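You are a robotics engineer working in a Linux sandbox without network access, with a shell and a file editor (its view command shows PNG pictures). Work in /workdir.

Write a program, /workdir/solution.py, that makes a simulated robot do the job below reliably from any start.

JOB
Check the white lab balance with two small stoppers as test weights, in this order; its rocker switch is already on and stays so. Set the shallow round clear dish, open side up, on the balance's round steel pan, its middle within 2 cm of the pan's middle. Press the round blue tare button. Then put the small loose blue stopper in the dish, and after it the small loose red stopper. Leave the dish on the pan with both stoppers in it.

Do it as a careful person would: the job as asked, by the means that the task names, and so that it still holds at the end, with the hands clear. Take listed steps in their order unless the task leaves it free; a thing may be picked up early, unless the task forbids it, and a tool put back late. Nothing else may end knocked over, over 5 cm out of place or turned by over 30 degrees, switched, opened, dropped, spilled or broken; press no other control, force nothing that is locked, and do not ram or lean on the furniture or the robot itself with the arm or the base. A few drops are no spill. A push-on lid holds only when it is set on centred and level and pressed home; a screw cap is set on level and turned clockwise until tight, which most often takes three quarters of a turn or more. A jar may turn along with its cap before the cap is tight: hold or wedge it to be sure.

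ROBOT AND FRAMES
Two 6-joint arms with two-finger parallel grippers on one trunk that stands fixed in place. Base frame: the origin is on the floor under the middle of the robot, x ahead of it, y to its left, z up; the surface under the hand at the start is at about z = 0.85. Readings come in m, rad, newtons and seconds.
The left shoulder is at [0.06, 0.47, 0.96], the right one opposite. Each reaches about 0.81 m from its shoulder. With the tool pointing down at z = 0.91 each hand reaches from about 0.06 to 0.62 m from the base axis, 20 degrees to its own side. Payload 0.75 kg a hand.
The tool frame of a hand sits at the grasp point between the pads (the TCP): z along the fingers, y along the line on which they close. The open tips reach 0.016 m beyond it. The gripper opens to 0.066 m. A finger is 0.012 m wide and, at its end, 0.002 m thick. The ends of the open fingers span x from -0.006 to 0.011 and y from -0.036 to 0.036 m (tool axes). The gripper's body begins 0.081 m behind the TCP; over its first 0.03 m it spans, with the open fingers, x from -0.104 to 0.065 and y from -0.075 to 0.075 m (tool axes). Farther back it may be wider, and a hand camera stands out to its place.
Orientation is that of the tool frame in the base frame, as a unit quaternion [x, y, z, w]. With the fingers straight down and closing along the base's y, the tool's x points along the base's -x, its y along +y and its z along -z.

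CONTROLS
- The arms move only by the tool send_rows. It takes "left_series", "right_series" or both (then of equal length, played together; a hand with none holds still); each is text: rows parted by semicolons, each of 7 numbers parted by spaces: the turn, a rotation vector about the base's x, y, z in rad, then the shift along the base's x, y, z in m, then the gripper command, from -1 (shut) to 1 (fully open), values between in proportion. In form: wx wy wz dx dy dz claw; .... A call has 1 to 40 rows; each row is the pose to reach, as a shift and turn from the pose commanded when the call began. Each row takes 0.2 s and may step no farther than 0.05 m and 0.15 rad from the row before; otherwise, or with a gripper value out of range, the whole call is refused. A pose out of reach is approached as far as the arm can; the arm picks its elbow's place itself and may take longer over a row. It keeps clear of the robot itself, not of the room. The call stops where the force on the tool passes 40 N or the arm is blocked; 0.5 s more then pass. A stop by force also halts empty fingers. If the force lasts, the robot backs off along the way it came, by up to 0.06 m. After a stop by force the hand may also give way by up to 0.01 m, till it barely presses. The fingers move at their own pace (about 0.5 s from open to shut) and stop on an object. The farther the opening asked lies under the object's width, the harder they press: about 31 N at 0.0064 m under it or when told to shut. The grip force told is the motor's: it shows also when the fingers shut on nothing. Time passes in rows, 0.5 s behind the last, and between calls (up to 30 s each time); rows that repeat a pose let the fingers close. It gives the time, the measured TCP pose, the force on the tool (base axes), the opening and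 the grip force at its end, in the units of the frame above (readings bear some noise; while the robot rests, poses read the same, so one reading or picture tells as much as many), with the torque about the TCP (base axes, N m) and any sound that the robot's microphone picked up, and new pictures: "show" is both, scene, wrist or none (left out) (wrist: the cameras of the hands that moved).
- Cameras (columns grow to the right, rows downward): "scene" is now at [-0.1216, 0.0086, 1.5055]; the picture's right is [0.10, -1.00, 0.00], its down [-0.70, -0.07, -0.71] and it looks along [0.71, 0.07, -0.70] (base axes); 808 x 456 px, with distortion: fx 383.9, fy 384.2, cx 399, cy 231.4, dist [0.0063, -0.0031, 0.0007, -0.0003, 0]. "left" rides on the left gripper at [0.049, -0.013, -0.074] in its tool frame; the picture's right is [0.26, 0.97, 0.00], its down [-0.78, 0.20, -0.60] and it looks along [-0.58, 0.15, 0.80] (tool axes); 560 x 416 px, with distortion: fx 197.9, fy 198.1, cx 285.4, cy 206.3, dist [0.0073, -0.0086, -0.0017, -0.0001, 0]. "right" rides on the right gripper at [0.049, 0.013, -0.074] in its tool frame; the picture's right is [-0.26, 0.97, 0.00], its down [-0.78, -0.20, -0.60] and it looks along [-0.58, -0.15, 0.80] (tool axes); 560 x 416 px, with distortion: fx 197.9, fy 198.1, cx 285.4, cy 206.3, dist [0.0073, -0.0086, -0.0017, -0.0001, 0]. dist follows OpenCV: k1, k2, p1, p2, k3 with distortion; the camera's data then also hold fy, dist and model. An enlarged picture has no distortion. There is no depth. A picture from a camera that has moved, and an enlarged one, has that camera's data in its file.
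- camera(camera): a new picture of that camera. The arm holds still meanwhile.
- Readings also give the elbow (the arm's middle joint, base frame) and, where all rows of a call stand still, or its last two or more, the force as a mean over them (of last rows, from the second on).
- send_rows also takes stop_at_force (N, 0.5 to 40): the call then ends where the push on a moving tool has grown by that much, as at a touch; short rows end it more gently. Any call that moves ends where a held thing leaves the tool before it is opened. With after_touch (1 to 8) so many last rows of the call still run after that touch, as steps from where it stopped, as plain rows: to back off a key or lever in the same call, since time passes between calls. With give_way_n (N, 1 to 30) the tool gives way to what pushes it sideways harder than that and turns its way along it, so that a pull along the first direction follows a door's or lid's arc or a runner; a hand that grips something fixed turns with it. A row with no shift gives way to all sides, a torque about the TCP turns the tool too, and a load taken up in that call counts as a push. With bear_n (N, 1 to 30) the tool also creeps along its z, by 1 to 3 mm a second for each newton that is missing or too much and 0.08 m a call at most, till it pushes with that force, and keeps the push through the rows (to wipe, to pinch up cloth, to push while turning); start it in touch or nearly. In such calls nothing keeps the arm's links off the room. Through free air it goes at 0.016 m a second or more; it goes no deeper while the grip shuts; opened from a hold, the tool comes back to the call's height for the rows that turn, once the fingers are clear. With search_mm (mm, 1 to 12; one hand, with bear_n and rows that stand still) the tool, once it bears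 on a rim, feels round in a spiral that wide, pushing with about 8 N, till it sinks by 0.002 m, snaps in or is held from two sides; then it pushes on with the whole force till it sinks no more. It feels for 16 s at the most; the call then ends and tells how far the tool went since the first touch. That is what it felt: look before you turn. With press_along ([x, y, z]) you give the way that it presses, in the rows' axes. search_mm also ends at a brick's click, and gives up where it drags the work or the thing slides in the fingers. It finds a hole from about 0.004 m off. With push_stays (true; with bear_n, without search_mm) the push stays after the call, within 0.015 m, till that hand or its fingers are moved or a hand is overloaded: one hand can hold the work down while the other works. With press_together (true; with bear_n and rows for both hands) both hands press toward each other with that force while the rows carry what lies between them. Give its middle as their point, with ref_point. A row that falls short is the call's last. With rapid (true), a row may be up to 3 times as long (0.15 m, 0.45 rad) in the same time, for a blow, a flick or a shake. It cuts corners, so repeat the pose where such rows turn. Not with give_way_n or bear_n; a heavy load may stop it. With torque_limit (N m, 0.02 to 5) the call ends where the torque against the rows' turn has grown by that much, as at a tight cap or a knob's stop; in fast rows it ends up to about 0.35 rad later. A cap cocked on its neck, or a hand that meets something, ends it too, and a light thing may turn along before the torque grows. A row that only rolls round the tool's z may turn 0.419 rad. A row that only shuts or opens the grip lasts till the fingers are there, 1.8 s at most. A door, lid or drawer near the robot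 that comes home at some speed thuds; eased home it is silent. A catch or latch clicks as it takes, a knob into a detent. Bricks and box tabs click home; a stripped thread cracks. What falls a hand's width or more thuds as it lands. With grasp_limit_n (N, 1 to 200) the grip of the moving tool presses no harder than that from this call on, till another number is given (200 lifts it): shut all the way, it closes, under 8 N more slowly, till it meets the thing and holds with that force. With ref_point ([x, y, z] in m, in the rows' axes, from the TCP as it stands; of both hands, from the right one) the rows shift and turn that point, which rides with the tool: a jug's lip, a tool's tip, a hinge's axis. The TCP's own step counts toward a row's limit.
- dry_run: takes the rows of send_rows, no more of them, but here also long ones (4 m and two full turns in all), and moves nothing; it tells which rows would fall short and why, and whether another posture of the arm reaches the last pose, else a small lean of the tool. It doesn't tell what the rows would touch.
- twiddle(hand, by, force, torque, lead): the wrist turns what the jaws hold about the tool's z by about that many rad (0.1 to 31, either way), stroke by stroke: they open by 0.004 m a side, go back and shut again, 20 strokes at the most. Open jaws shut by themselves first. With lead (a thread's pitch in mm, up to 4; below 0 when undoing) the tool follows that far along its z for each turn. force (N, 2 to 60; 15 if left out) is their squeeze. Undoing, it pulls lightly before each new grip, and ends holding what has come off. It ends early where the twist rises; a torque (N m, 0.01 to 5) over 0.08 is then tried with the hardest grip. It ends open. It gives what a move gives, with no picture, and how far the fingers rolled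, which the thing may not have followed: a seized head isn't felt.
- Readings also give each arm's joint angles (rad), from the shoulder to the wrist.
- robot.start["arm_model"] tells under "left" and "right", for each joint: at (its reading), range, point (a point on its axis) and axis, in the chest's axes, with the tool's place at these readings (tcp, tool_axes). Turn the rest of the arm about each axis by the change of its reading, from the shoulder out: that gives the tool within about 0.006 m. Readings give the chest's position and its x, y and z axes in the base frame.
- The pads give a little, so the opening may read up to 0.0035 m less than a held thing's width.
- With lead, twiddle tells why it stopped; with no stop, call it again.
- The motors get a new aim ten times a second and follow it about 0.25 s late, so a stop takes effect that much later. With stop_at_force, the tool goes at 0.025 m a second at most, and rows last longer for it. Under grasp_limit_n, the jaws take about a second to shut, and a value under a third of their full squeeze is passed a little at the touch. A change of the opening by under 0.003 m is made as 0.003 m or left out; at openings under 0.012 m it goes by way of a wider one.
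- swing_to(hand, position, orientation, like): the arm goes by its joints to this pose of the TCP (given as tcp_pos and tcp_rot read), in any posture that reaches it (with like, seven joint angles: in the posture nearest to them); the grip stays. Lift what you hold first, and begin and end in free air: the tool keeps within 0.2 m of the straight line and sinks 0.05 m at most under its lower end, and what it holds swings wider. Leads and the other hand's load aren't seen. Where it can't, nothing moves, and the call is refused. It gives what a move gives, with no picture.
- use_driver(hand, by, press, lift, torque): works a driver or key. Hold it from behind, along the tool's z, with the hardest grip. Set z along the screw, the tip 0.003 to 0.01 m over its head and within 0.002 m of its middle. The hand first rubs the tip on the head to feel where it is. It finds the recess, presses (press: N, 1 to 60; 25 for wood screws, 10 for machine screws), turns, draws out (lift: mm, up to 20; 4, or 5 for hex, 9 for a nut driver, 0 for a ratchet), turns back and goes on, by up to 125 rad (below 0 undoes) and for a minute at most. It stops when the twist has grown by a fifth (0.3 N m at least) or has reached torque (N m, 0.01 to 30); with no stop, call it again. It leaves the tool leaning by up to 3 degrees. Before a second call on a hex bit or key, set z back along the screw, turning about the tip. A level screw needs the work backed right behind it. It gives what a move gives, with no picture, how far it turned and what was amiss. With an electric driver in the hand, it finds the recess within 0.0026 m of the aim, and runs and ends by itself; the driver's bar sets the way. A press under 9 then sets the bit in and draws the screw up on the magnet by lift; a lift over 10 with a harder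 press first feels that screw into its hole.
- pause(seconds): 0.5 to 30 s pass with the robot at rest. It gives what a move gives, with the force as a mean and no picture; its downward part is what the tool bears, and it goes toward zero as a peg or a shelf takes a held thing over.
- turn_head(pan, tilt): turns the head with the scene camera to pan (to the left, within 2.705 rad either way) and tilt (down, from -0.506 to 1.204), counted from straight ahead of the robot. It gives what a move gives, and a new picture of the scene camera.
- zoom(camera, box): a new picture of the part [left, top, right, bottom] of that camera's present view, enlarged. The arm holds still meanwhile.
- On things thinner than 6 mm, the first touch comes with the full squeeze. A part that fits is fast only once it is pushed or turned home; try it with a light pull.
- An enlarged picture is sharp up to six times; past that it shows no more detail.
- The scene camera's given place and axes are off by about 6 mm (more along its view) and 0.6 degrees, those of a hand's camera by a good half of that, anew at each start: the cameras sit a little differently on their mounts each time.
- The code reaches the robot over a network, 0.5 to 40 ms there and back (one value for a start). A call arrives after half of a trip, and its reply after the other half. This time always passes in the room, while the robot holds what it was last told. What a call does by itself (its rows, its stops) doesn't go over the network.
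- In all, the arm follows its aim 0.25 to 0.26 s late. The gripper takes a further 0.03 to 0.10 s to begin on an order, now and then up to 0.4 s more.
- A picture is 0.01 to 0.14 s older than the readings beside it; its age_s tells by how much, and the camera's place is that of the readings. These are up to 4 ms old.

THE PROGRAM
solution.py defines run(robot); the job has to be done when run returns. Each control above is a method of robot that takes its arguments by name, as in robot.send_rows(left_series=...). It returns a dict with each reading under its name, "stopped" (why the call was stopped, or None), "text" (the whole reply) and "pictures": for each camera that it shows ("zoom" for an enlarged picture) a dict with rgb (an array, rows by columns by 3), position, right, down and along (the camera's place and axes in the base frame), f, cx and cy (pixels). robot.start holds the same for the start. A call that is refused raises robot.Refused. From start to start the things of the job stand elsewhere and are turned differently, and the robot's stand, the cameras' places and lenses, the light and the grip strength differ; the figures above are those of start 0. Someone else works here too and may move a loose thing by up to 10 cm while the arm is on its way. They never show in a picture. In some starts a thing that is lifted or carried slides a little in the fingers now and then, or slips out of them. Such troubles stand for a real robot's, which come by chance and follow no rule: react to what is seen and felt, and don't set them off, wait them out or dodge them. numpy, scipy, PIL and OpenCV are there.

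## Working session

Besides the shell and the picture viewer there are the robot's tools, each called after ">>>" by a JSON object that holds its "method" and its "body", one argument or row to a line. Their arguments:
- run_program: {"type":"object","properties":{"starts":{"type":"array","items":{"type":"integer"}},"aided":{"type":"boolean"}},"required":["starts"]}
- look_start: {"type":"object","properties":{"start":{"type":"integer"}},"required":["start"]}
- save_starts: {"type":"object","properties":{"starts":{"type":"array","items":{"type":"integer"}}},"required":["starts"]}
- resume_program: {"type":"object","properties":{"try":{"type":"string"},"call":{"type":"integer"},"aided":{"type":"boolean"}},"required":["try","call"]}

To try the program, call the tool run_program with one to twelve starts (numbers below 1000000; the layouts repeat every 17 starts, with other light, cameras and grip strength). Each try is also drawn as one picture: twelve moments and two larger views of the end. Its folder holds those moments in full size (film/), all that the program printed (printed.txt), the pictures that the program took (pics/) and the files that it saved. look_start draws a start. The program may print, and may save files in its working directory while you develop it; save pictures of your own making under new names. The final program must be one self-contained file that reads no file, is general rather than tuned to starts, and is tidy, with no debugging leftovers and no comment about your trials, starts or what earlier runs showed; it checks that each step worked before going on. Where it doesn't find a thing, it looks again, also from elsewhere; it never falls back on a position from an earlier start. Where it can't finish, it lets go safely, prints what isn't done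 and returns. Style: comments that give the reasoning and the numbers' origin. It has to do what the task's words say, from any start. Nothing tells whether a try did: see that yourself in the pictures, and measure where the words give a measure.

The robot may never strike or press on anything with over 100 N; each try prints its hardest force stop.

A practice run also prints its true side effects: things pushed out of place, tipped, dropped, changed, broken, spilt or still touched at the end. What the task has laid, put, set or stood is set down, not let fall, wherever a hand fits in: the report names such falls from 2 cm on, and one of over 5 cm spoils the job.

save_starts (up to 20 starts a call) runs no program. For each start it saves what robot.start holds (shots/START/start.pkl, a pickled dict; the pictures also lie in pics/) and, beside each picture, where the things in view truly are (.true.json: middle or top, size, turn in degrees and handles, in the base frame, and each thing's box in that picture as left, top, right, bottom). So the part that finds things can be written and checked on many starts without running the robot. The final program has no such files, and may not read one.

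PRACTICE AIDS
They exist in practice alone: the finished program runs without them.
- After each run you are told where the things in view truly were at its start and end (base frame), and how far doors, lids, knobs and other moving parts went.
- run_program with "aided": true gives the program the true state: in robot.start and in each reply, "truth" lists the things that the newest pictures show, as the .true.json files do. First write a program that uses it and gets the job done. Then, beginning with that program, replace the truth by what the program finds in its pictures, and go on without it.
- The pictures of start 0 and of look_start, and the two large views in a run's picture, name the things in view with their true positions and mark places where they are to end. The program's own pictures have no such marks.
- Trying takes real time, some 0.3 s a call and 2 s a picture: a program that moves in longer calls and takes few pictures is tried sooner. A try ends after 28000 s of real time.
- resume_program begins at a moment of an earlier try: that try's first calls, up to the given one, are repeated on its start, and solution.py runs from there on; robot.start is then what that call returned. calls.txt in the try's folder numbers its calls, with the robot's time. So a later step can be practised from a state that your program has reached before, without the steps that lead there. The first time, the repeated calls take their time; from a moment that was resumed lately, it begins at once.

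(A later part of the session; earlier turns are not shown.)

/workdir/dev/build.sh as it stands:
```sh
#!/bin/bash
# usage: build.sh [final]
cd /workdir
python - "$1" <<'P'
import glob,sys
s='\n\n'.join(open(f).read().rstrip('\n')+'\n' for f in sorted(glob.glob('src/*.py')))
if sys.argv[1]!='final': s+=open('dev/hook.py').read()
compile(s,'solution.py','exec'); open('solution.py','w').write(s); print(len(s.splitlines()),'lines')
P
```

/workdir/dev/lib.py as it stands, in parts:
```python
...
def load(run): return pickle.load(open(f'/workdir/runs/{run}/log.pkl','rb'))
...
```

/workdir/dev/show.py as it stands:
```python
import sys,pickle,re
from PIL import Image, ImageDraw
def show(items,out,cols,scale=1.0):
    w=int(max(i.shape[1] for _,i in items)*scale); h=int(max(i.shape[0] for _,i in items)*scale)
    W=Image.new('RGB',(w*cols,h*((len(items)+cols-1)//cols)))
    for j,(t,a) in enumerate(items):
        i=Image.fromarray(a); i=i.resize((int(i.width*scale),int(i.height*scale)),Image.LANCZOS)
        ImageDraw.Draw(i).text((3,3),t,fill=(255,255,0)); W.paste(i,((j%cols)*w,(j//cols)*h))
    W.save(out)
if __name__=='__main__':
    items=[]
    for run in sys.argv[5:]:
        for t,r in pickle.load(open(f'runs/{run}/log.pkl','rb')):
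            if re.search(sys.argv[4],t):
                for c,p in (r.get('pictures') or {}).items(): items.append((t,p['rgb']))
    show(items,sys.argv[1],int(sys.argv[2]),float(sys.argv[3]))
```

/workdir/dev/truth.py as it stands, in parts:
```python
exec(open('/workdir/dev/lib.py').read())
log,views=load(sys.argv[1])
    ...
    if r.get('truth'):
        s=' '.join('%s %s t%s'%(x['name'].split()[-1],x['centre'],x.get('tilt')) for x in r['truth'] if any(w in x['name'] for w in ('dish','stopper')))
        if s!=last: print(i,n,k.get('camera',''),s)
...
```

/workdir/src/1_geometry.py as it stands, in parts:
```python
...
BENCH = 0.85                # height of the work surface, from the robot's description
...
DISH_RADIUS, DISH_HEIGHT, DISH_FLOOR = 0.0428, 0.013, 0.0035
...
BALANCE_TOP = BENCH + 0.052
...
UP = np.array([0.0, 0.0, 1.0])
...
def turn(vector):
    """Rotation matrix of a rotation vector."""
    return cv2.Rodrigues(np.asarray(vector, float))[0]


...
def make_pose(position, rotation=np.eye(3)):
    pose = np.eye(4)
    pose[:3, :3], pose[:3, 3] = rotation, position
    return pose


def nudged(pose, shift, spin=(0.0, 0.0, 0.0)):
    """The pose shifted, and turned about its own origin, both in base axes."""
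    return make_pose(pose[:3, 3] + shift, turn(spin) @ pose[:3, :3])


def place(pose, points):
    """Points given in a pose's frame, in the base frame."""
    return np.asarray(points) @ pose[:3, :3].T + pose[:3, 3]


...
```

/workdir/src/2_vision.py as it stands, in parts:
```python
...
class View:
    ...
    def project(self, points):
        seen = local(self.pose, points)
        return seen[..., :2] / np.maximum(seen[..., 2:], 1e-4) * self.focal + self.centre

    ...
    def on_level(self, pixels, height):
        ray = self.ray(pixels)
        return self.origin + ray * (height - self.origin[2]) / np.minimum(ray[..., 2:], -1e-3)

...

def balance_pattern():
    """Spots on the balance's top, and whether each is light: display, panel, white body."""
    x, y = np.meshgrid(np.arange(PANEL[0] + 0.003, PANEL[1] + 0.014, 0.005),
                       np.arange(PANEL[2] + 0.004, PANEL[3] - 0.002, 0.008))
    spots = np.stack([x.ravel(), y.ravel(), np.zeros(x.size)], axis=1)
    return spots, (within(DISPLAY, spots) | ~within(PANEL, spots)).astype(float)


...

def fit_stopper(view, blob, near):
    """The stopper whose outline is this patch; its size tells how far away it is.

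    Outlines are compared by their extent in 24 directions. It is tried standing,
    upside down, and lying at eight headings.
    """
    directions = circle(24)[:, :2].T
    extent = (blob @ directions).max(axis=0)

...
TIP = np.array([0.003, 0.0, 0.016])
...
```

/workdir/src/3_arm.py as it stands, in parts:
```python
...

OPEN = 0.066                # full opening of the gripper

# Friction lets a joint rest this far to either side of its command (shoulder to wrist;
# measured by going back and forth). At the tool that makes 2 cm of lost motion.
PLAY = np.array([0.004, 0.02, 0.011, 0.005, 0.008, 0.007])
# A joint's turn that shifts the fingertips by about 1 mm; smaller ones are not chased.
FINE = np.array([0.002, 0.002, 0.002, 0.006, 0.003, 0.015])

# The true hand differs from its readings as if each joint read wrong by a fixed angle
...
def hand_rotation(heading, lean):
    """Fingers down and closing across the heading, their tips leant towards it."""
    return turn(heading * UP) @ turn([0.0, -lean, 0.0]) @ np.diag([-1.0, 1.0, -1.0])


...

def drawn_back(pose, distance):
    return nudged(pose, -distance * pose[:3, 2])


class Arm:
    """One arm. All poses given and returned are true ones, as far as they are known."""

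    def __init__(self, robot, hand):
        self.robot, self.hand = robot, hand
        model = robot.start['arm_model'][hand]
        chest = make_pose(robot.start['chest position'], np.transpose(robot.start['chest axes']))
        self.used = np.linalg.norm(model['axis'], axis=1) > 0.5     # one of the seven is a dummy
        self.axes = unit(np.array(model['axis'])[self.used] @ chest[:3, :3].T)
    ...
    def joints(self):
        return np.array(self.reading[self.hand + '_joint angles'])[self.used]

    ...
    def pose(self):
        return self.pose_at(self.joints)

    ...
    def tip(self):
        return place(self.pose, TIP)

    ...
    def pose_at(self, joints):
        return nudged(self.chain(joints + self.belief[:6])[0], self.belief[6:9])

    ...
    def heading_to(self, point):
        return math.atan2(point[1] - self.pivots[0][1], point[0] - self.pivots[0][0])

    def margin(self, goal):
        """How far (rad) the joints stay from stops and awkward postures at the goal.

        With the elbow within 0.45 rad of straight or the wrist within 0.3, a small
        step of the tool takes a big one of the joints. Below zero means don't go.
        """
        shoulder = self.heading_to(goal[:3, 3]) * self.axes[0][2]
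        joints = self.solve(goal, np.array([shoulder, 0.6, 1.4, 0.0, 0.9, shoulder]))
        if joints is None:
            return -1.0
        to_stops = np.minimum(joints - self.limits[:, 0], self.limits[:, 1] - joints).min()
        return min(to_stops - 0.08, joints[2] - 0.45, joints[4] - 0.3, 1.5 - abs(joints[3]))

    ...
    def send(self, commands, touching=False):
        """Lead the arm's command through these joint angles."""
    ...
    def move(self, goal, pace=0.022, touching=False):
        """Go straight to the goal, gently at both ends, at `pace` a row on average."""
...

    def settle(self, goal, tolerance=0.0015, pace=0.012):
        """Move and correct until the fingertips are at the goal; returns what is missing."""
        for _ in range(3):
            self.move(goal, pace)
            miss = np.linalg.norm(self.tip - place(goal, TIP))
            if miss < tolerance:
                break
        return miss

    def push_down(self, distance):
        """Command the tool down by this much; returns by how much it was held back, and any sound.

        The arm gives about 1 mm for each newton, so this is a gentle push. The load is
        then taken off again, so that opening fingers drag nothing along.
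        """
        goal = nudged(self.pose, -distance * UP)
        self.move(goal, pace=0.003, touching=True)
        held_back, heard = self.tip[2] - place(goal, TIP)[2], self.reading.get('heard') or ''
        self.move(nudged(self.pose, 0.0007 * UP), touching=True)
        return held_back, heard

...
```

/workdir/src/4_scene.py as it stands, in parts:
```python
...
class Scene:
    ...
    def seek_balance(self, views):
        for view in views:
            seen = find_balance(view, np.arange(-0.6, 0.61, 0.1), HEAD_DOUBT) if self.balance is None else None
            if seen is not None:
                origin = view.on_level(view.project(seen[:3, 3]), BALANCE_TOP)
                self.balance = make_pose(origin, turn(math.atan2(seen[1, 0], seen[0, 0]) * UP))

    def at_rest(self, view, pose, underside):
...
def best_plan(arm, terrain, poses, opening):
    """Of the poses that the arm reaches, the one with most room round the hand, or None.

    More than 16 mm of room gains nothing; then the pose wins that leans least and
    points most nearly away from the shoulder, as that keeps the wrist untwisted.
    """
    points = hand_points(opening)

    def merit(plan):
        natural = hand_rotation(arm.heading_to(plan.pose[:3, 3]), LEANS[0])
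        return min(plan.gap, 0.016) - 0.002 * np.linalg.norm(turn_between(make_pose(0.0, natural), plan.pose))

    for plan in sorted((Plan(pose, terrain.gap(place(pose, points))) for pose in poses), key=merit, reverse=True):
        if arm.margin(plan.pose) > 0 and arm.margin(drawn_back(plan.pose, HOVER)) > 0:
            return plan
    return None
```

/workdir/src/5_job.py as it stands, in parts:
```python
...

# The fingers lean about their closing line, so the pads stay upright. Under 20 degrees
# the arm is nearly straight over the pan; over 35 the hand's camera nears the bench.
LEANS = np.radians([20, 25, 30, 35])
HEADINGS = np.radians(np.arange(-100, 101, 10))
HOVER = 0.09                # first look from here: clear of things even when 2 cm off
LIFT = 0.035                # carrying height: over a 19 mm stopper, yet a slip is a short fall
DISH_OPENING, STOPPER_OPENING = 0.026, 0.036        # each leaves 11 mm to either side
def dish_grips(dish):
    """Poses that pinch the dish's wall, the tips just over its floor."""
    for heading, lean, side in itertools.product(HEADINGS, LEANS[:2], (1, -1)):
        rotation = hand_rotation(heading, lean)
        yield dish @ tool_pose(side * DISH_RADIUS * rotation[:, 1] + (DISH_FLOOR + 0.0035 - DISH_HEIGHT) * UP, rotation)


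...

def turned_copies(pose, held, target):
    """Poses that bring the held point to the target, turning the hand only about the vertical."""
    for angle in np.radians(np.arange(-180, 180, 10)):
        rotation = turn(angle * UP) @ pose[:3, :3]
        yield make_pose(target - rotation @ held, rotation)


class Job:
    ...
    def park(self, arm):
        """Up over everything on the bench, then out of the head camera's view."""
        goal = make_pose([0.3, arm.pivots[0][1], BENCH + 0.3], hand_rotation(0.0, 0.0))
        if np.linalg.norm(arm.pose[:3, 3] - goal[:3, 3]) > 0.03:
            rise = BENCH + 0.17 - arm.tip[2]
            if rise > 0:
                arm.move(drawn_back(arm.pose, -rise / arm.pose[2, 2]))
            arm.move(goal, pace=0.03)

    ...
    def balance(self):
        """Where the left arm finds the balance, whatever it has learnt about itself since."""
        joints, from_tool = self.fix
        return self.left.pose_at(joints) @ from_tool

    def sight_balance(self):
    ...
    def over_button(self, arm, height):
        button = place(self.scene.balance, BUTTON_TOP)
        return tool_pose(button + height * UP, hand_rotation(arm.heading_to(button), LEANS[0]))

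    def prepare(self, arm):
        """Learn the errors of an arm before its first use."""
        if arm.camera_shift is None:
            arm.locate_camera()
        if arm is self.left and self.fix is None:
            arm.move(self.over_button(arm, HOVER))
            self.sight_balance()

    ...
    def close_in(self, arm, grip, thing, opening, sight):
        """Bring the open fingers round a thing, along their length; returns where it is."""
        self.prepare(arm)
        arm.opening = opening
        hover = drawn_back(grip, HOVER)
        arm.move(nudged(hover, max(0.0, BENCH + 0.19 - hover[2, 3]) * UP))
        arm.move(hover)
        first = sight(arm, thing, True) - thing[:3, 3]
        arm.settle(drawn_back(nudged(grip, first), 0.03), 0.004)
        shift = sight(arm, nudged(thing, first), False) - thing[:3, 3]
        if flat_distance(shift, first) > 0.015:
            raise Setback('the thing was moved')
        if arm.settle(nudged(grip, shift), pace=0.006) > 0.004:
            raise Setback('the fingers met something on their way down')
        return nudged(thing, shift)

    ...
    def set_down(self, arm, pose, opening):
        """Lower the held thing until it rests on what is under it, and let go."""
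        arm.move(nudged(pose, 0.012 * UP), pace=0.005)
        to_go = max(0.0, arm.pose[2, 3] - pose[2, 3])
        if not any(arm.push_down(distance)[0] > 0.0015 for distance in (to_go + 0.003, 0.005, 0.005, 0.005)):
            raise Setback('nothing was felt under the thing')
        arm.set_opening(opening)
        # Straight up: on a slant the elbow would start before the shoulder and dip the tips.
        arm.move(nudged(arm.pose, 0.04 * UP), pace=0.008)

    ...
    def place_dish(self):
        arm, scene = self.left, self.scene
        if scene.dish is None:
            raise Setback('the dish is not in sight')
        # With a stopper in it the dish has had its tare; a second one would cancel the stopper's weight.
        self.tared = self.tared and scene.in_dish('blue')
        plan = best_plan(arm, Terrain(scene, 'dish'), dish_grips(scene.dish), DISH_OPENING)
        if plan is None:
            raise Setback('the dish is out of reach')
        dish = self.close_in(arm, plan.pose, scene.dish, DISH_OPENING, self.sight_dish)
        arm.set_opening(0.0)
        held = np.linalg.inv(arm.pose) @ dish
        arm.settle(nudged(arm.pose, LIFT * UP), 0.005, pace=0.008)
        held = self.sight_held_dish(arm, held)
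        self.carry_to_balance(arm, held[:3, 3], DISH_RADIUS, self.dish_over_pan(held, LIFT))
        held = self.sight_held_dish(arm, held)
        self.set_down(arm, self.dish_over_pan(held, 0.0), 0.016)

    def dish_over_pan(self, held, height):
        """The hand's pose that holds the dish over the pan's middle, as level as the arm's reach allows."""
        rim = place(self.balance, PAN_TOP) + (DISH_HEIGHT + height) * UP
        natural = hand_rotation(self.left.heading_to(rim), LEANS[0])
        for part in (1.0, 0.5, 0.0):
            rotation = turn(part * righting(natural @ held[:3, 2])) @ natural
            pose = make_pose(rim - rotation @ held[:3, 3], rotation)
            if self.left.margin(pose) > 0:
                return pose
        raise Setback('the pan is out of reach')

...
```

```bash
cd /workdir; cat > dev/trace.py <<'P'
# usage: trace.py run from to : notes merged with the truth
exec(open('/workdir/dev/lib.py').read())
import re
log,views=load(sys.argv[1]); lo,hi=int(sys.argv[2]),int(sys.argv[3])
notes=open(f'/workdir/runs/{sys.argv[1]}/notes.txt').read().splitlines()
last={}
for i,(n,k,r) in enumerate(log):
    out=[]
    for j,x in enumerate([x for x in r.get('truth') or [] if any(w in x['name'] for w in ('dish','stopper')) and x['centre'][1]>-0.6]):
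        s='%s %s t%s'%(x['name'].split()[-1],x['centre'],x.get('tilt'))
        if s not in last: out.append(s)
        last[s]=1
    if lo<=i+1<=hi:
        for l in notes:
            if l.startswith(f'[{i+1} ') and 'fit_stopper' not in l: print(re.sub(r' +',' ',l)[:int(sys.argv[4]) if len(sys.argv)>4 else 130])
        if out: print('      T:',' '.join(out))
P
python dev/trace.py 008_start2 20 36; python dev/trace.py 008_start2 62 104 | grep -E 'T:|push|set_op'
```

```text
[20 25s] set_opening 0.0 w 0.0017 grip 32.9 
      T: dish [0.293, 0.136, 0.857] t0
[21 27s] move l to [0.328 0.167 0.891] err [-1.5 0.9 -4.1] rot 0.3 F [ -0.3 2. -11.6] w 0.0017 
      T: dish [0.292, 0.137, 0.887] t1
[22 27s] sight_held_dish [ 4.5 -40.8 8.1] was [ -0.5 -43.3 9.9] n [-0.337 0.001 -0.941] was [-0.337 0.001 -0.941]
[23 29s] move l to [0.396 0.305 0.887] err [-0.8 -0.2 0.3] rot 0.3 F [13.2 -6.9 -2. ] w 0.0017 
      T: dish [0.38, 0.259, 0.89] t1
[24 31s] move l to [0.397 0.304 0.951] err [ 0.6 -0. -1.3] rot 0.7 F [ -0.8 -0.2 -10.9] w 0.0017 
      T: dish [0.381, 0.258, 0.952] t1
[25 34s] move l to [0.639 0.308 0.95 ] err [-2.7 0.2 -5.6] rot 0.8 F [-28.3 7.2 -7.1] w 0.0017 
      T: dish [0.62, 0.258, 0.946] t1
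[26 34s] sight_held_dish [ 4.9 -39.9 8. ] was [ 4.5 -40.8 8.1] n [-0.337 0.001 -0.941] was [-0.337 0.001 -0.941]
[27 35s] move l to [0.639 0.307 0.927] err [ 1.7 -1.1 -5.8] rot 0.3 F [ 7.7 -1.3 6.3] w 0.0017 
      T: dish [0.623, 0.256, 0.921] t0
[28 37s] move l to [0.641 0.306 0.912] err [ 4.4 -2.4 6. ] rot 1.4 F [17.9 -3.4 18.4] w 0.0017 
      T: dish [0.628, 0.255, 0.921] t2
[29 38s] move l to [0.645 0.304 0.918] err [ 1.3 -0.8 -0.2] rot 0.3 F [ 9.9 -2.3 12. ] w 0.0017 
[29 38s] push_down held back 6.0 tip [0.6465 0.3029 0.9181] F [ 9.9 -2.3 12. ] 
      T: dish [0.63, 0.254, 0.921] t1
[30 40s] set_opening 0.016 w 0.0158 grip 0.0 
      T: dish [0.628, 0.247, 0.92] t0
[31 41s] move l to [0.647 0.303 0.958] err [2. 0.8 2.7] rot 0.4 F [-22.3 6.9 -8.4] w 0.0158 
      T: dish [0.628, 0.248, 0.92] t0
[32 43s] move l to [0.627 0.311 1.02 ] err [ 4.4 -2.3 -13.8] rot 1.3 F [ -2.6 -0.8 -10.1] w 0.0158 
[33 46s] move l to [0.297 0.47 1.134] err [ 1. -0.3 21.9] rot 1.6 F [12.2 -1. 9.4] w 0.0158 
[64 86s] set_opening 0.0 w 0.0126 grip 33.5 
      T: stopper [0.265, -0.052, 0.86] t0
      T: stopper [0.254, -0.042, 0.885] t2
      T: stopper [0.253, -0.048, 0.895] t0
      T: stopper [0.413, 0.24, 0.906] t1
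      T: stopper [0.415, 0.242, 0.972] t0
      T: stopper [0.639, 0.239, 0.967] t1
      T: stopper [0.639, 0.239, 0.968] t1
      T: stopper [0.641, 0.246, 0.932] t1
      T: dish [0.627, 0.248, 0.92] t0 stopper [0.641, 0.247, 0.927] t0
[73 101s] push_down held back 2.7 tip [0.6455 0.2571 0.925 ] F [-2.7 1.1 -6.2] 
      T: stopper [0.643, 0.246, 0.932] t0
[74 102s] set_opening 0.026 w 0.0258 grip 0.0 
      T: stopper [0.643, 0.246, 0.926] t0
[90 123s] set_opening 0.0 w 0.0126 grip 33.0 
      T: stopper [0.341, 0.212, 0.859] t0
      T: stopper [0.331, 0.216, 0.897] t0
      T: stopper [0.33, 0.218, 0.894] t0
      T: stopper [0.413, 0.249, 0.893] t2
      T: stopper [0.416, 0.246, 0.96] t2
      T: stopper [0.613, 0.245, 0.961] t0
      T: stopper [0.614, 0.246, 0.935] t1
      T: dish [0.629, 0.247, 0.92] t0 stopper [0.644, 0.246, 0.926] t0 stopper [0.615, 0.246, 0.926] t1
[99 136s] push_down held back 2.3 tip [0.6184 0.2531 0.925 ] F [-1.7 -0.1 1.4] 
      T: stopper [0.614, 0.245, 0.928] t1
[100 138s] set_opening 0.026 w 0.0258 grip 0.1 
      T: stopper [0.614, 0.245, 0.926] t0
```

```bash
cd /workdir; grep -n SETBACK runs/008_start8/notes.txt | cut -c1-120;  python dev/trace.py 008_start8 15 60
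```

```text
18:[21 28s] move SETBACK the left arm was stopped (stopped in row 6 (left hand): the held thing left the tool; the comma
19:[21 28s] place_dish SETBACK the left arm was stopped (stopped in row 6 (left hand): the held thing left the tool; the
32:[35 45s] close_in SETBACK the fingers met something on their way down
33:[35 45s] place_dish SETBACK the fingers met something on their way down
[15 19s] learn seen [0.3734 0.1481 0.8658] n [-0.028 0.034 0.999] -> [0.372 0.1498 0.8626] belief [ 4 -6 3 -38 -8 -13 0 0 -2]
[16 21s] move l to [0.333 0.13 0.885] err [-2. 1.3 -1.5] rot 0.2 F [-7.4 10.6 2. ] w 0.0258 
[17 21s] learn seen [0.3711 0.1507 0.8635] n [-0.019 0.021 1. ] -> [0.3712 0.1504 0.8627] belief [ 5 -6 1 -38 -4 -12 0 0 -3]
[18 23s] move l to [0.338 0.123 0.857] err [ 2.3 -1.3 1.8] rot 0.8 F [-8.1 10.1 3.1] w 0.0258 
[19 24s] move l to [0.338 0.123 0.857] err [ 0.8 -1.2 0.1] rot 0.3 F [-7.5 9.5 1.3] w 0.0258 
[20 25s] set_opening 0.0 w 0.0017 grip 27.3 
      T: dish [0.369, 0.143, 0.858] t1
[21 28s] move SETBACK the left arm was stopped (stopped in row 6 (left hand): the held thing left the tool; the commanded pose is 
[21 28s] place_dish SETBACK the left arm was stopped (stopped in row 6 (left hand): the held thing left the tool; the commanded po
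      T: dish [0.363, 0.139, 0.857] t0
[22 30s] move l to [0.309 0.156 1.02 ] err [ 0.9 -1.9 -2.2] rot 0.4 F [ 2. -0.9 -8.1] w 0.0 
[23 33s] move l to [0.297 0.47 1.134] err [ 2.6 -1.1 5.6] rot 0.6 F [-8.6 -1.5 -9.4] w 0.0 
[27 34s] survey bal [0.5246 0.2467] dish [0.3735 0.1546 0.8625] {'blue': (array([0.2684, 0.0241, 0.863 ]), 0.13, False), 'red': (a
[27 34s] best_plan left gap 0.03 heading -40 lean 20 margin 0.31
[28 38s] move l to [0.377 0.207 1.024] err [-0. -0.4 -0. ] rot 0.4 F [-9.9 8. -4.8] w 0.0258 
[29 39s] move l to [0.377 0.207 0.941] err [-0.9 0.9 0.3] rot 0.3 F [1.2 0. 6.9] w 0.0258 
[30 39s] learn seen [0.3663 0.1426 0.8629] n [-0.011 0.044 0.999] -> [0.3661 0.1434 0.8625] belief [ 4 -6 1 -40 -2 -13 0 0 -3]
[31 42s] move l to [0.386 0.183 0.885] err [-0.5 0.4 -0.8] rot 0.1 F [-6.2 7.8 1.6] w 0.0258 
[32 42s] learn seen [0.3669 0.1428 0.8634] n [-0.009 0.038 0.999] -> [0.3665 0.1433 0.8625] belief [ 5 -2 2 -42 -2 -12 0 0 -2]
[33 43s] move l to [0.394 0.176 0.856] err [-0.4 0.7 -1.3] rot 0.3 F [-10.1 8.4 2.7] w 0.0258 
[34 44s] move l to [0.394 0.176 0.856] err [ 1.6 -1. 0.6] rot 0.3 F [-0.1 -0.2 -9.4] w 0.0258 
[35 45s] move l to [0.394 0.176 0.856] err [-3.2 2.4 -1.6] rot 0.7 F [11.7 -8.7 -5.8] w 0.0258 
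[35 45s] close_in SETBACK the fingers met something on their way down
[35 45s] place_dish SETBACK the fingers met something on their way down
      T: dish [0.362, 0.14, 0.857] t0
[36 48s] move l to [0.346 0.216 1.02 ] err [ 0.5 -2.4 -1.6] rot 0.6 F [ 2.2 -2.3 -9.1] w 0.0258 
      T: dish [0.361, 0.14, 0.857] t0
[37 50s] move l to [0.297 0.47 1.134] err [ 2.5 -1.2 6.9] rot 0.5 F [ -8.9 -0.8 -10.6] w 0.0258 
[41 51s] survey bal [0.5246 0.2467] dish [0.3721 0.1558 0.8625] {'blue': (array([0.2683, 0.0242, 0.863 ]), 0.13, False), 'red': (a
[41 51s] best_plan left gap 0.03 heading -40 lean 20 margin 0.30
[42 55s] move l to [0.376 0.208 1.024] err [-0.9 -0.5 -0.9] rot 0.4 F [-9.1 7.5 -3.8] w 0.0258 
[43 57s] move l to [0.376 0.208 0.941] err [-1.5 0.5 -0.5] rot 0.6 F [ 0.6 -1.2 6.6] w 0.0258 
[44 57s] learn seen [0.3641 0.1443 0.8614] n [-0.008 0.033 0.999] -> [0.3644 0.1446 0.8624] belief [ 5 0 -1 -43 -1 -13 0 0 -2]
[45 59s] move l to [0.384 0.184 0.885] err [-2.1 0.9 -1.9] rot 0.3 F [ 1.6 -0.5 5.7] w 0.0258 
[46 59s] learn seen [0.3655 0.1434 0.8631] n [-0.009 0.032 0.999] -> [0.365 0.1442 0.8624] belief [ 5 3 0 -44 -2 -13 0 0 -1]
[47 60s] move l to [0.393 0.177 0.856] err [-0.7 0.3 -1. ] rot 0.2 F [-8.9 8.5 1.8] w 0.0258 
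[48 62s] set_opening 0.0 w 0.0037 grip 27.4 
      T: dish [0.36, 0.141, 0.858] t1
[49 64s] move l to [0.391 0.176 0.889] err [ 0.7 1.2 -1.9] rot 0.4 F [-0.6 -1.9 -9.9] w 0.0037 
      T: dish [0.36, 0.142, 0.89] t1
[50 64s] sight_held_dish [ 1.4 -40.9 8.5] was [ -0.4 -41.3 9.2] n [-0.341 -0.007 -0.94 ] was [-0.341 -0.007 -0.94 ]
[51 66s] move l to [0.395 0.301 0.889] err [-0.1 -1.7 1.6] rot 0.6 F [12.8 -6.8 -2.4] w 0.0037 
      T: dish [0.377, 0.256, 0.892] t1
[52 67s] move l to [0.395 0.3 0.95 ] err [ 1.5 -0. 0. ] rot 0.6 F [ 1.4 -1.5 -9.3] w 0.0037 
      T: dish [0.379, 0.256, 0.954] t1
[53 70s] move l to [0.638 0.305 0.948] err [ 0.8 -0.6 -3.4] rot 0.4 F [-24.6 6.2 -4.6] w 0.0037 
      T: dish [0.62, 0.259, 0.947] t2
[54 70s] sight_held_dish [ 3. -41.3 7.9] was [ 1.4 -40.9 8.5] n [-0.341 -0.007 -0.94 ] was [-0.341 -0.007 -0.94 ]
[55 72s] move l to [0.639 0.305 0.925] err [-0.5 0.5 -7.7] rot 0.8 F [ 7.5 -1.2 8.2] w 0.0037 
      T: dish [0.621, 0.26, 0.921] t2
[56 73s] move l to [0.639 0.306 0.91 ] err [3.2 0.3 5. ] rot 1.1 F [15.8 -4. 17.8] w 0.0037 
      T: dish [0.625, 0.26, 0.923] t7
[57 74s] move l to [0.642 0.306 0.915] err [-0.3 0. 0.1] rot 0.2 F [-19.6 5.9 -0.2] w 0.0037 
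[57 74s] push_down held back 5.0 tip [0.6418 0.3059 0.9153] F [-19.6 5.9 -0.2] 
      T: dish [0.625, 0.26, 0.923] t6
[58 75s] set_opening 0.016 w 0.0156 grip 0.0 
      T: dish [0.624, 0.255, 0.924] t7
[59 77s] move l to [0.642 0.306 0.955] err [ 0.2 0.3 -3.9] rot 0.6 F [-4.5 1.2 -7.4] w 0.016 
      T: dish [0.623, 0.256, 0.92] t0
[60 78s] move l to [0.619 0.315 1.02 ] err [ 3. -0. -8.] rot 0.8 F [ 1.7 -0.4 -7.8] w 0.016 
```

```bash
cd /workdir; cat > dev/ed.py <<'P'
def sub(f,a,b):
    import glob
    f=glob.glob(f'/workdir/src/{f}_*.py')[0] if isinstance(f,int) else f
    s=open(f).read(); assert s.count(a)==1,(f,a,s.count(a)); open(f,'w').write(s.replace(a,b))
P
python - <<'P'
exec(open('/workdir/dev/ed.py').read())
sub(3,'''        The arm gives about 1 mm for each newton, so this is a gentle push. The load is
        then taken off again, so that opening fingers drag nothing along.
''','''        The arm gives about 1 mm for each newton, so this is a gentle push. The command
        is then taken back to where the tool is, which takes the load off again.
''')
sub(3,"        self.move(nudged(self.pose, 0.0007 * UP), touching=True)\n","        self.send([self.joints])\n")
sub(3,'''        With the elbow within 0.45 rad of straight or the wrist within 0.3, a small
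        step of the tool takes a big one of the joints. Below zero means don't go.
''','''        The arm is straight at an elbow reading of 0.3; under 0.85, the joints' friction
        alone can read as the 40 N that stop a move. With the wrist within 0.3 of straight,
        a small turn of the tool takes a big one of the joints. Below zero means don't go.
''')
sub(3,"joints[2] - 0.45,","joints[2] - 0.85,")
sub(3,'''    def settle(self, goal, tolerance=0.0015, pace=0.012):
        """Move and correct until the fingertips are at the goal; returns what is missing."""
        for _ in range(3):''','''    def settle(self, goal, tolerance=0.002, pace=0.012):
        """Move and correct until the fingertips are at the goal; returns what is missing."""
        for _ in range(4):''')
sub(3,'''def drawn_back(pose, distance):
    return nudged(pose, -distance * pose[:3, 2])
''','''def drawn_back(pose, distance):
    return nudged(pose, -distance * pose[:3, 2])


def approach(grip):
    """The way to a grip: over everything on the bench, then to where the hand's camera first looks.

    From 9 cm the fingers are clear of things even when they are 2 cm off their mark.
    """
    hover = drawn_back(grip, 0.09)
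    return [nudged(hover, max(0.0, TRAVEL_HEIGHT - place(hover, TIP)[2]) * UP), hover]
''')
sub(3,'''OPEN = 0.066                # full opening of the gripper
''','''OPEN = 0.066                # full opening of the gripper
TRAVEL_HEIGHT = BENCH + 0.16        # the fingertips pass 35 mm over the tallest instrument

# The fingers lean about their closing line, so the pads stay upright. At 30 degrees the
# elbow is still well bent over the pan; near the shoulder the wrist needs less, and
# beyond 35 the hand's camera nears the bench.
LEAN, LEANS = math.radians(30), np.radians([20, 25, 30, 35])
''')
sub(4,"hand_rotation(arm.heading_to(plan.pose[:3, 3]), LEANS[0])","hand_rotation(arm.heading_to(plan.pose[:3, 3]), LEAN)")
sub(4,'''    More than 16 mm of room gains nothing; then the pose wins that leans least and
    points most nearly away from the shoulder, as that keeps the wrist untwisted.''','''    More than 16 mm of room gains nothing; then the pose wins that has the usual lean
    and points most nearly away from the shoulder, as that keeps the wrist untwisted.''')
sub(4,"if arm.margin(plan.pose) > 0 and arm.margin(drawn_back(plan.pose, HOVER)) > 0:","if all(arm.margin(pose) > 0 for pose in (plan.pose, *approach(plan.pose))):")
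sub(5,'''# The fingers lean about their closing line, so the pads stay upright. Under 20 degrees
# the arm is nearly straight over the pan; over 35 the hand's camera nears the bench.
LEANS = np.radians([20, 25, 30, 35])
''','')
sub(5,"HOVER = 0.09                # first look from here: clear of things even when 2 cm off\n","")
sub(5,"itertools.product(HEADINGS, LEANS[:2], (1, -1))","itertools.product(HEADINGS, LEANS[:3], (1, -1))")
sub(5,"(DISH_FLOOR + 0.0035 - DISH_HEIGHT)","(DISH_FLOOR + 0.004 - DISH_HEIGHT)")
sub(5,'''def turned_copies(pose, held, target):
    """Poses that bring the held point to the target, turning the hand only about the vertical."""
    for angle in np.radians(np.arange(-180, 180, 10)):
        rotation = turn(angle * UP) @ pose[:3, :3]
        yield make_pose(target - rotation @ held, rotation)
''','''def stopper_releases(gripped, held, target):
    """Poses that bring a held stopper to the target, tilted by no more than 6 degrees.

    It would topple from 22, so it rocks back upright when let go.
    """
    for heading, lean in itertools.product(HEADINGS, LEANS):
        if abs(lean - math.acos(-gripped[2, 2])) < 0.11:
            rotation = hand_rotation(heading, lean)
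            yield make_pose(target - rotation @ held, rotation)
''')
s=open('/workdir/src/5_job.py').read().replace('turned_copies','stopper_releases'); open('/workdir/src/5_job.py','w').write(s)
sub(5,"rise = BENCH + 0.17 - arm.tip[2]","rise = TRAVEL_HEIGHT - arm.tip[2]")
sub(5,'''        joints, from_tool = self.fix
        return self.left.pose_at(joints) @ from_tool
''','''        joints, from_tool = self.fix
        return standing_balance(self.left.pose_at(joints) @ from_tool)
''')
sub(4,'''                origin = view.on_level(view.project(seen[:3, 3]), BALANCE_TOP)
                self.balance = make_pose(origin, turn(math.atan2(seen[1, 0], seen[0, 0]) * UP))
''','''                origin = view.on_level(view.project(seen[:3, 3]), BALANCE_TOP)
                self.balance = standing_balance(make_pose(origin, seen[:3, :3]))
''')
sub(2,'''def balance_pattern():''','''def standing_balance(pose):
    """A measured pose of the balance, made level and put at its known height."""
    return make_pose([*pose[:2, 3], BALANCE_TOP], turn(math.atan2(pose[1, 0], pose[0, 0]) * UP))


def balance_pattern():''')
sub(5,"arm.move(self.over_button(arm, HOVER))\n            self.sight","arm.move(self.over_button(arm, 0.09))\n            self.sight")
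sub(5,"arm.move(self.over_button(arm, HOVER))\n        rot","arm.move(self.over_button(arm, 0.09))\n        rot")
sub(5,'''        hover = drawn_back(grip, HOVER)
        arm.move(nudged(hover, max(0.0, BENCH + 0.19 - hover[2, 3]) * UP))
        arm.move(hover)
''','''        for pose in approach(grip):
            arm.move(pose)
''')
sub(5,"arm.move(nudged(pose, 0.012 * UP), pace=0.005)","arm.move(nudged(pose, 0.014 * UP), pace=0.005)")
sub(5,"self.dish_over_pan(held, 0.0), 0.016)","self.dish_over_pan(held, 0.0), 0.013)")
sub(5,"natural = hand_rotation(self.left.heading_to(rim), LEANS[0])","natural = hand_rotation(self.left.heading_to(rim), LEAN)")
P
dev/build.sh
```

```text
1322 lines
```

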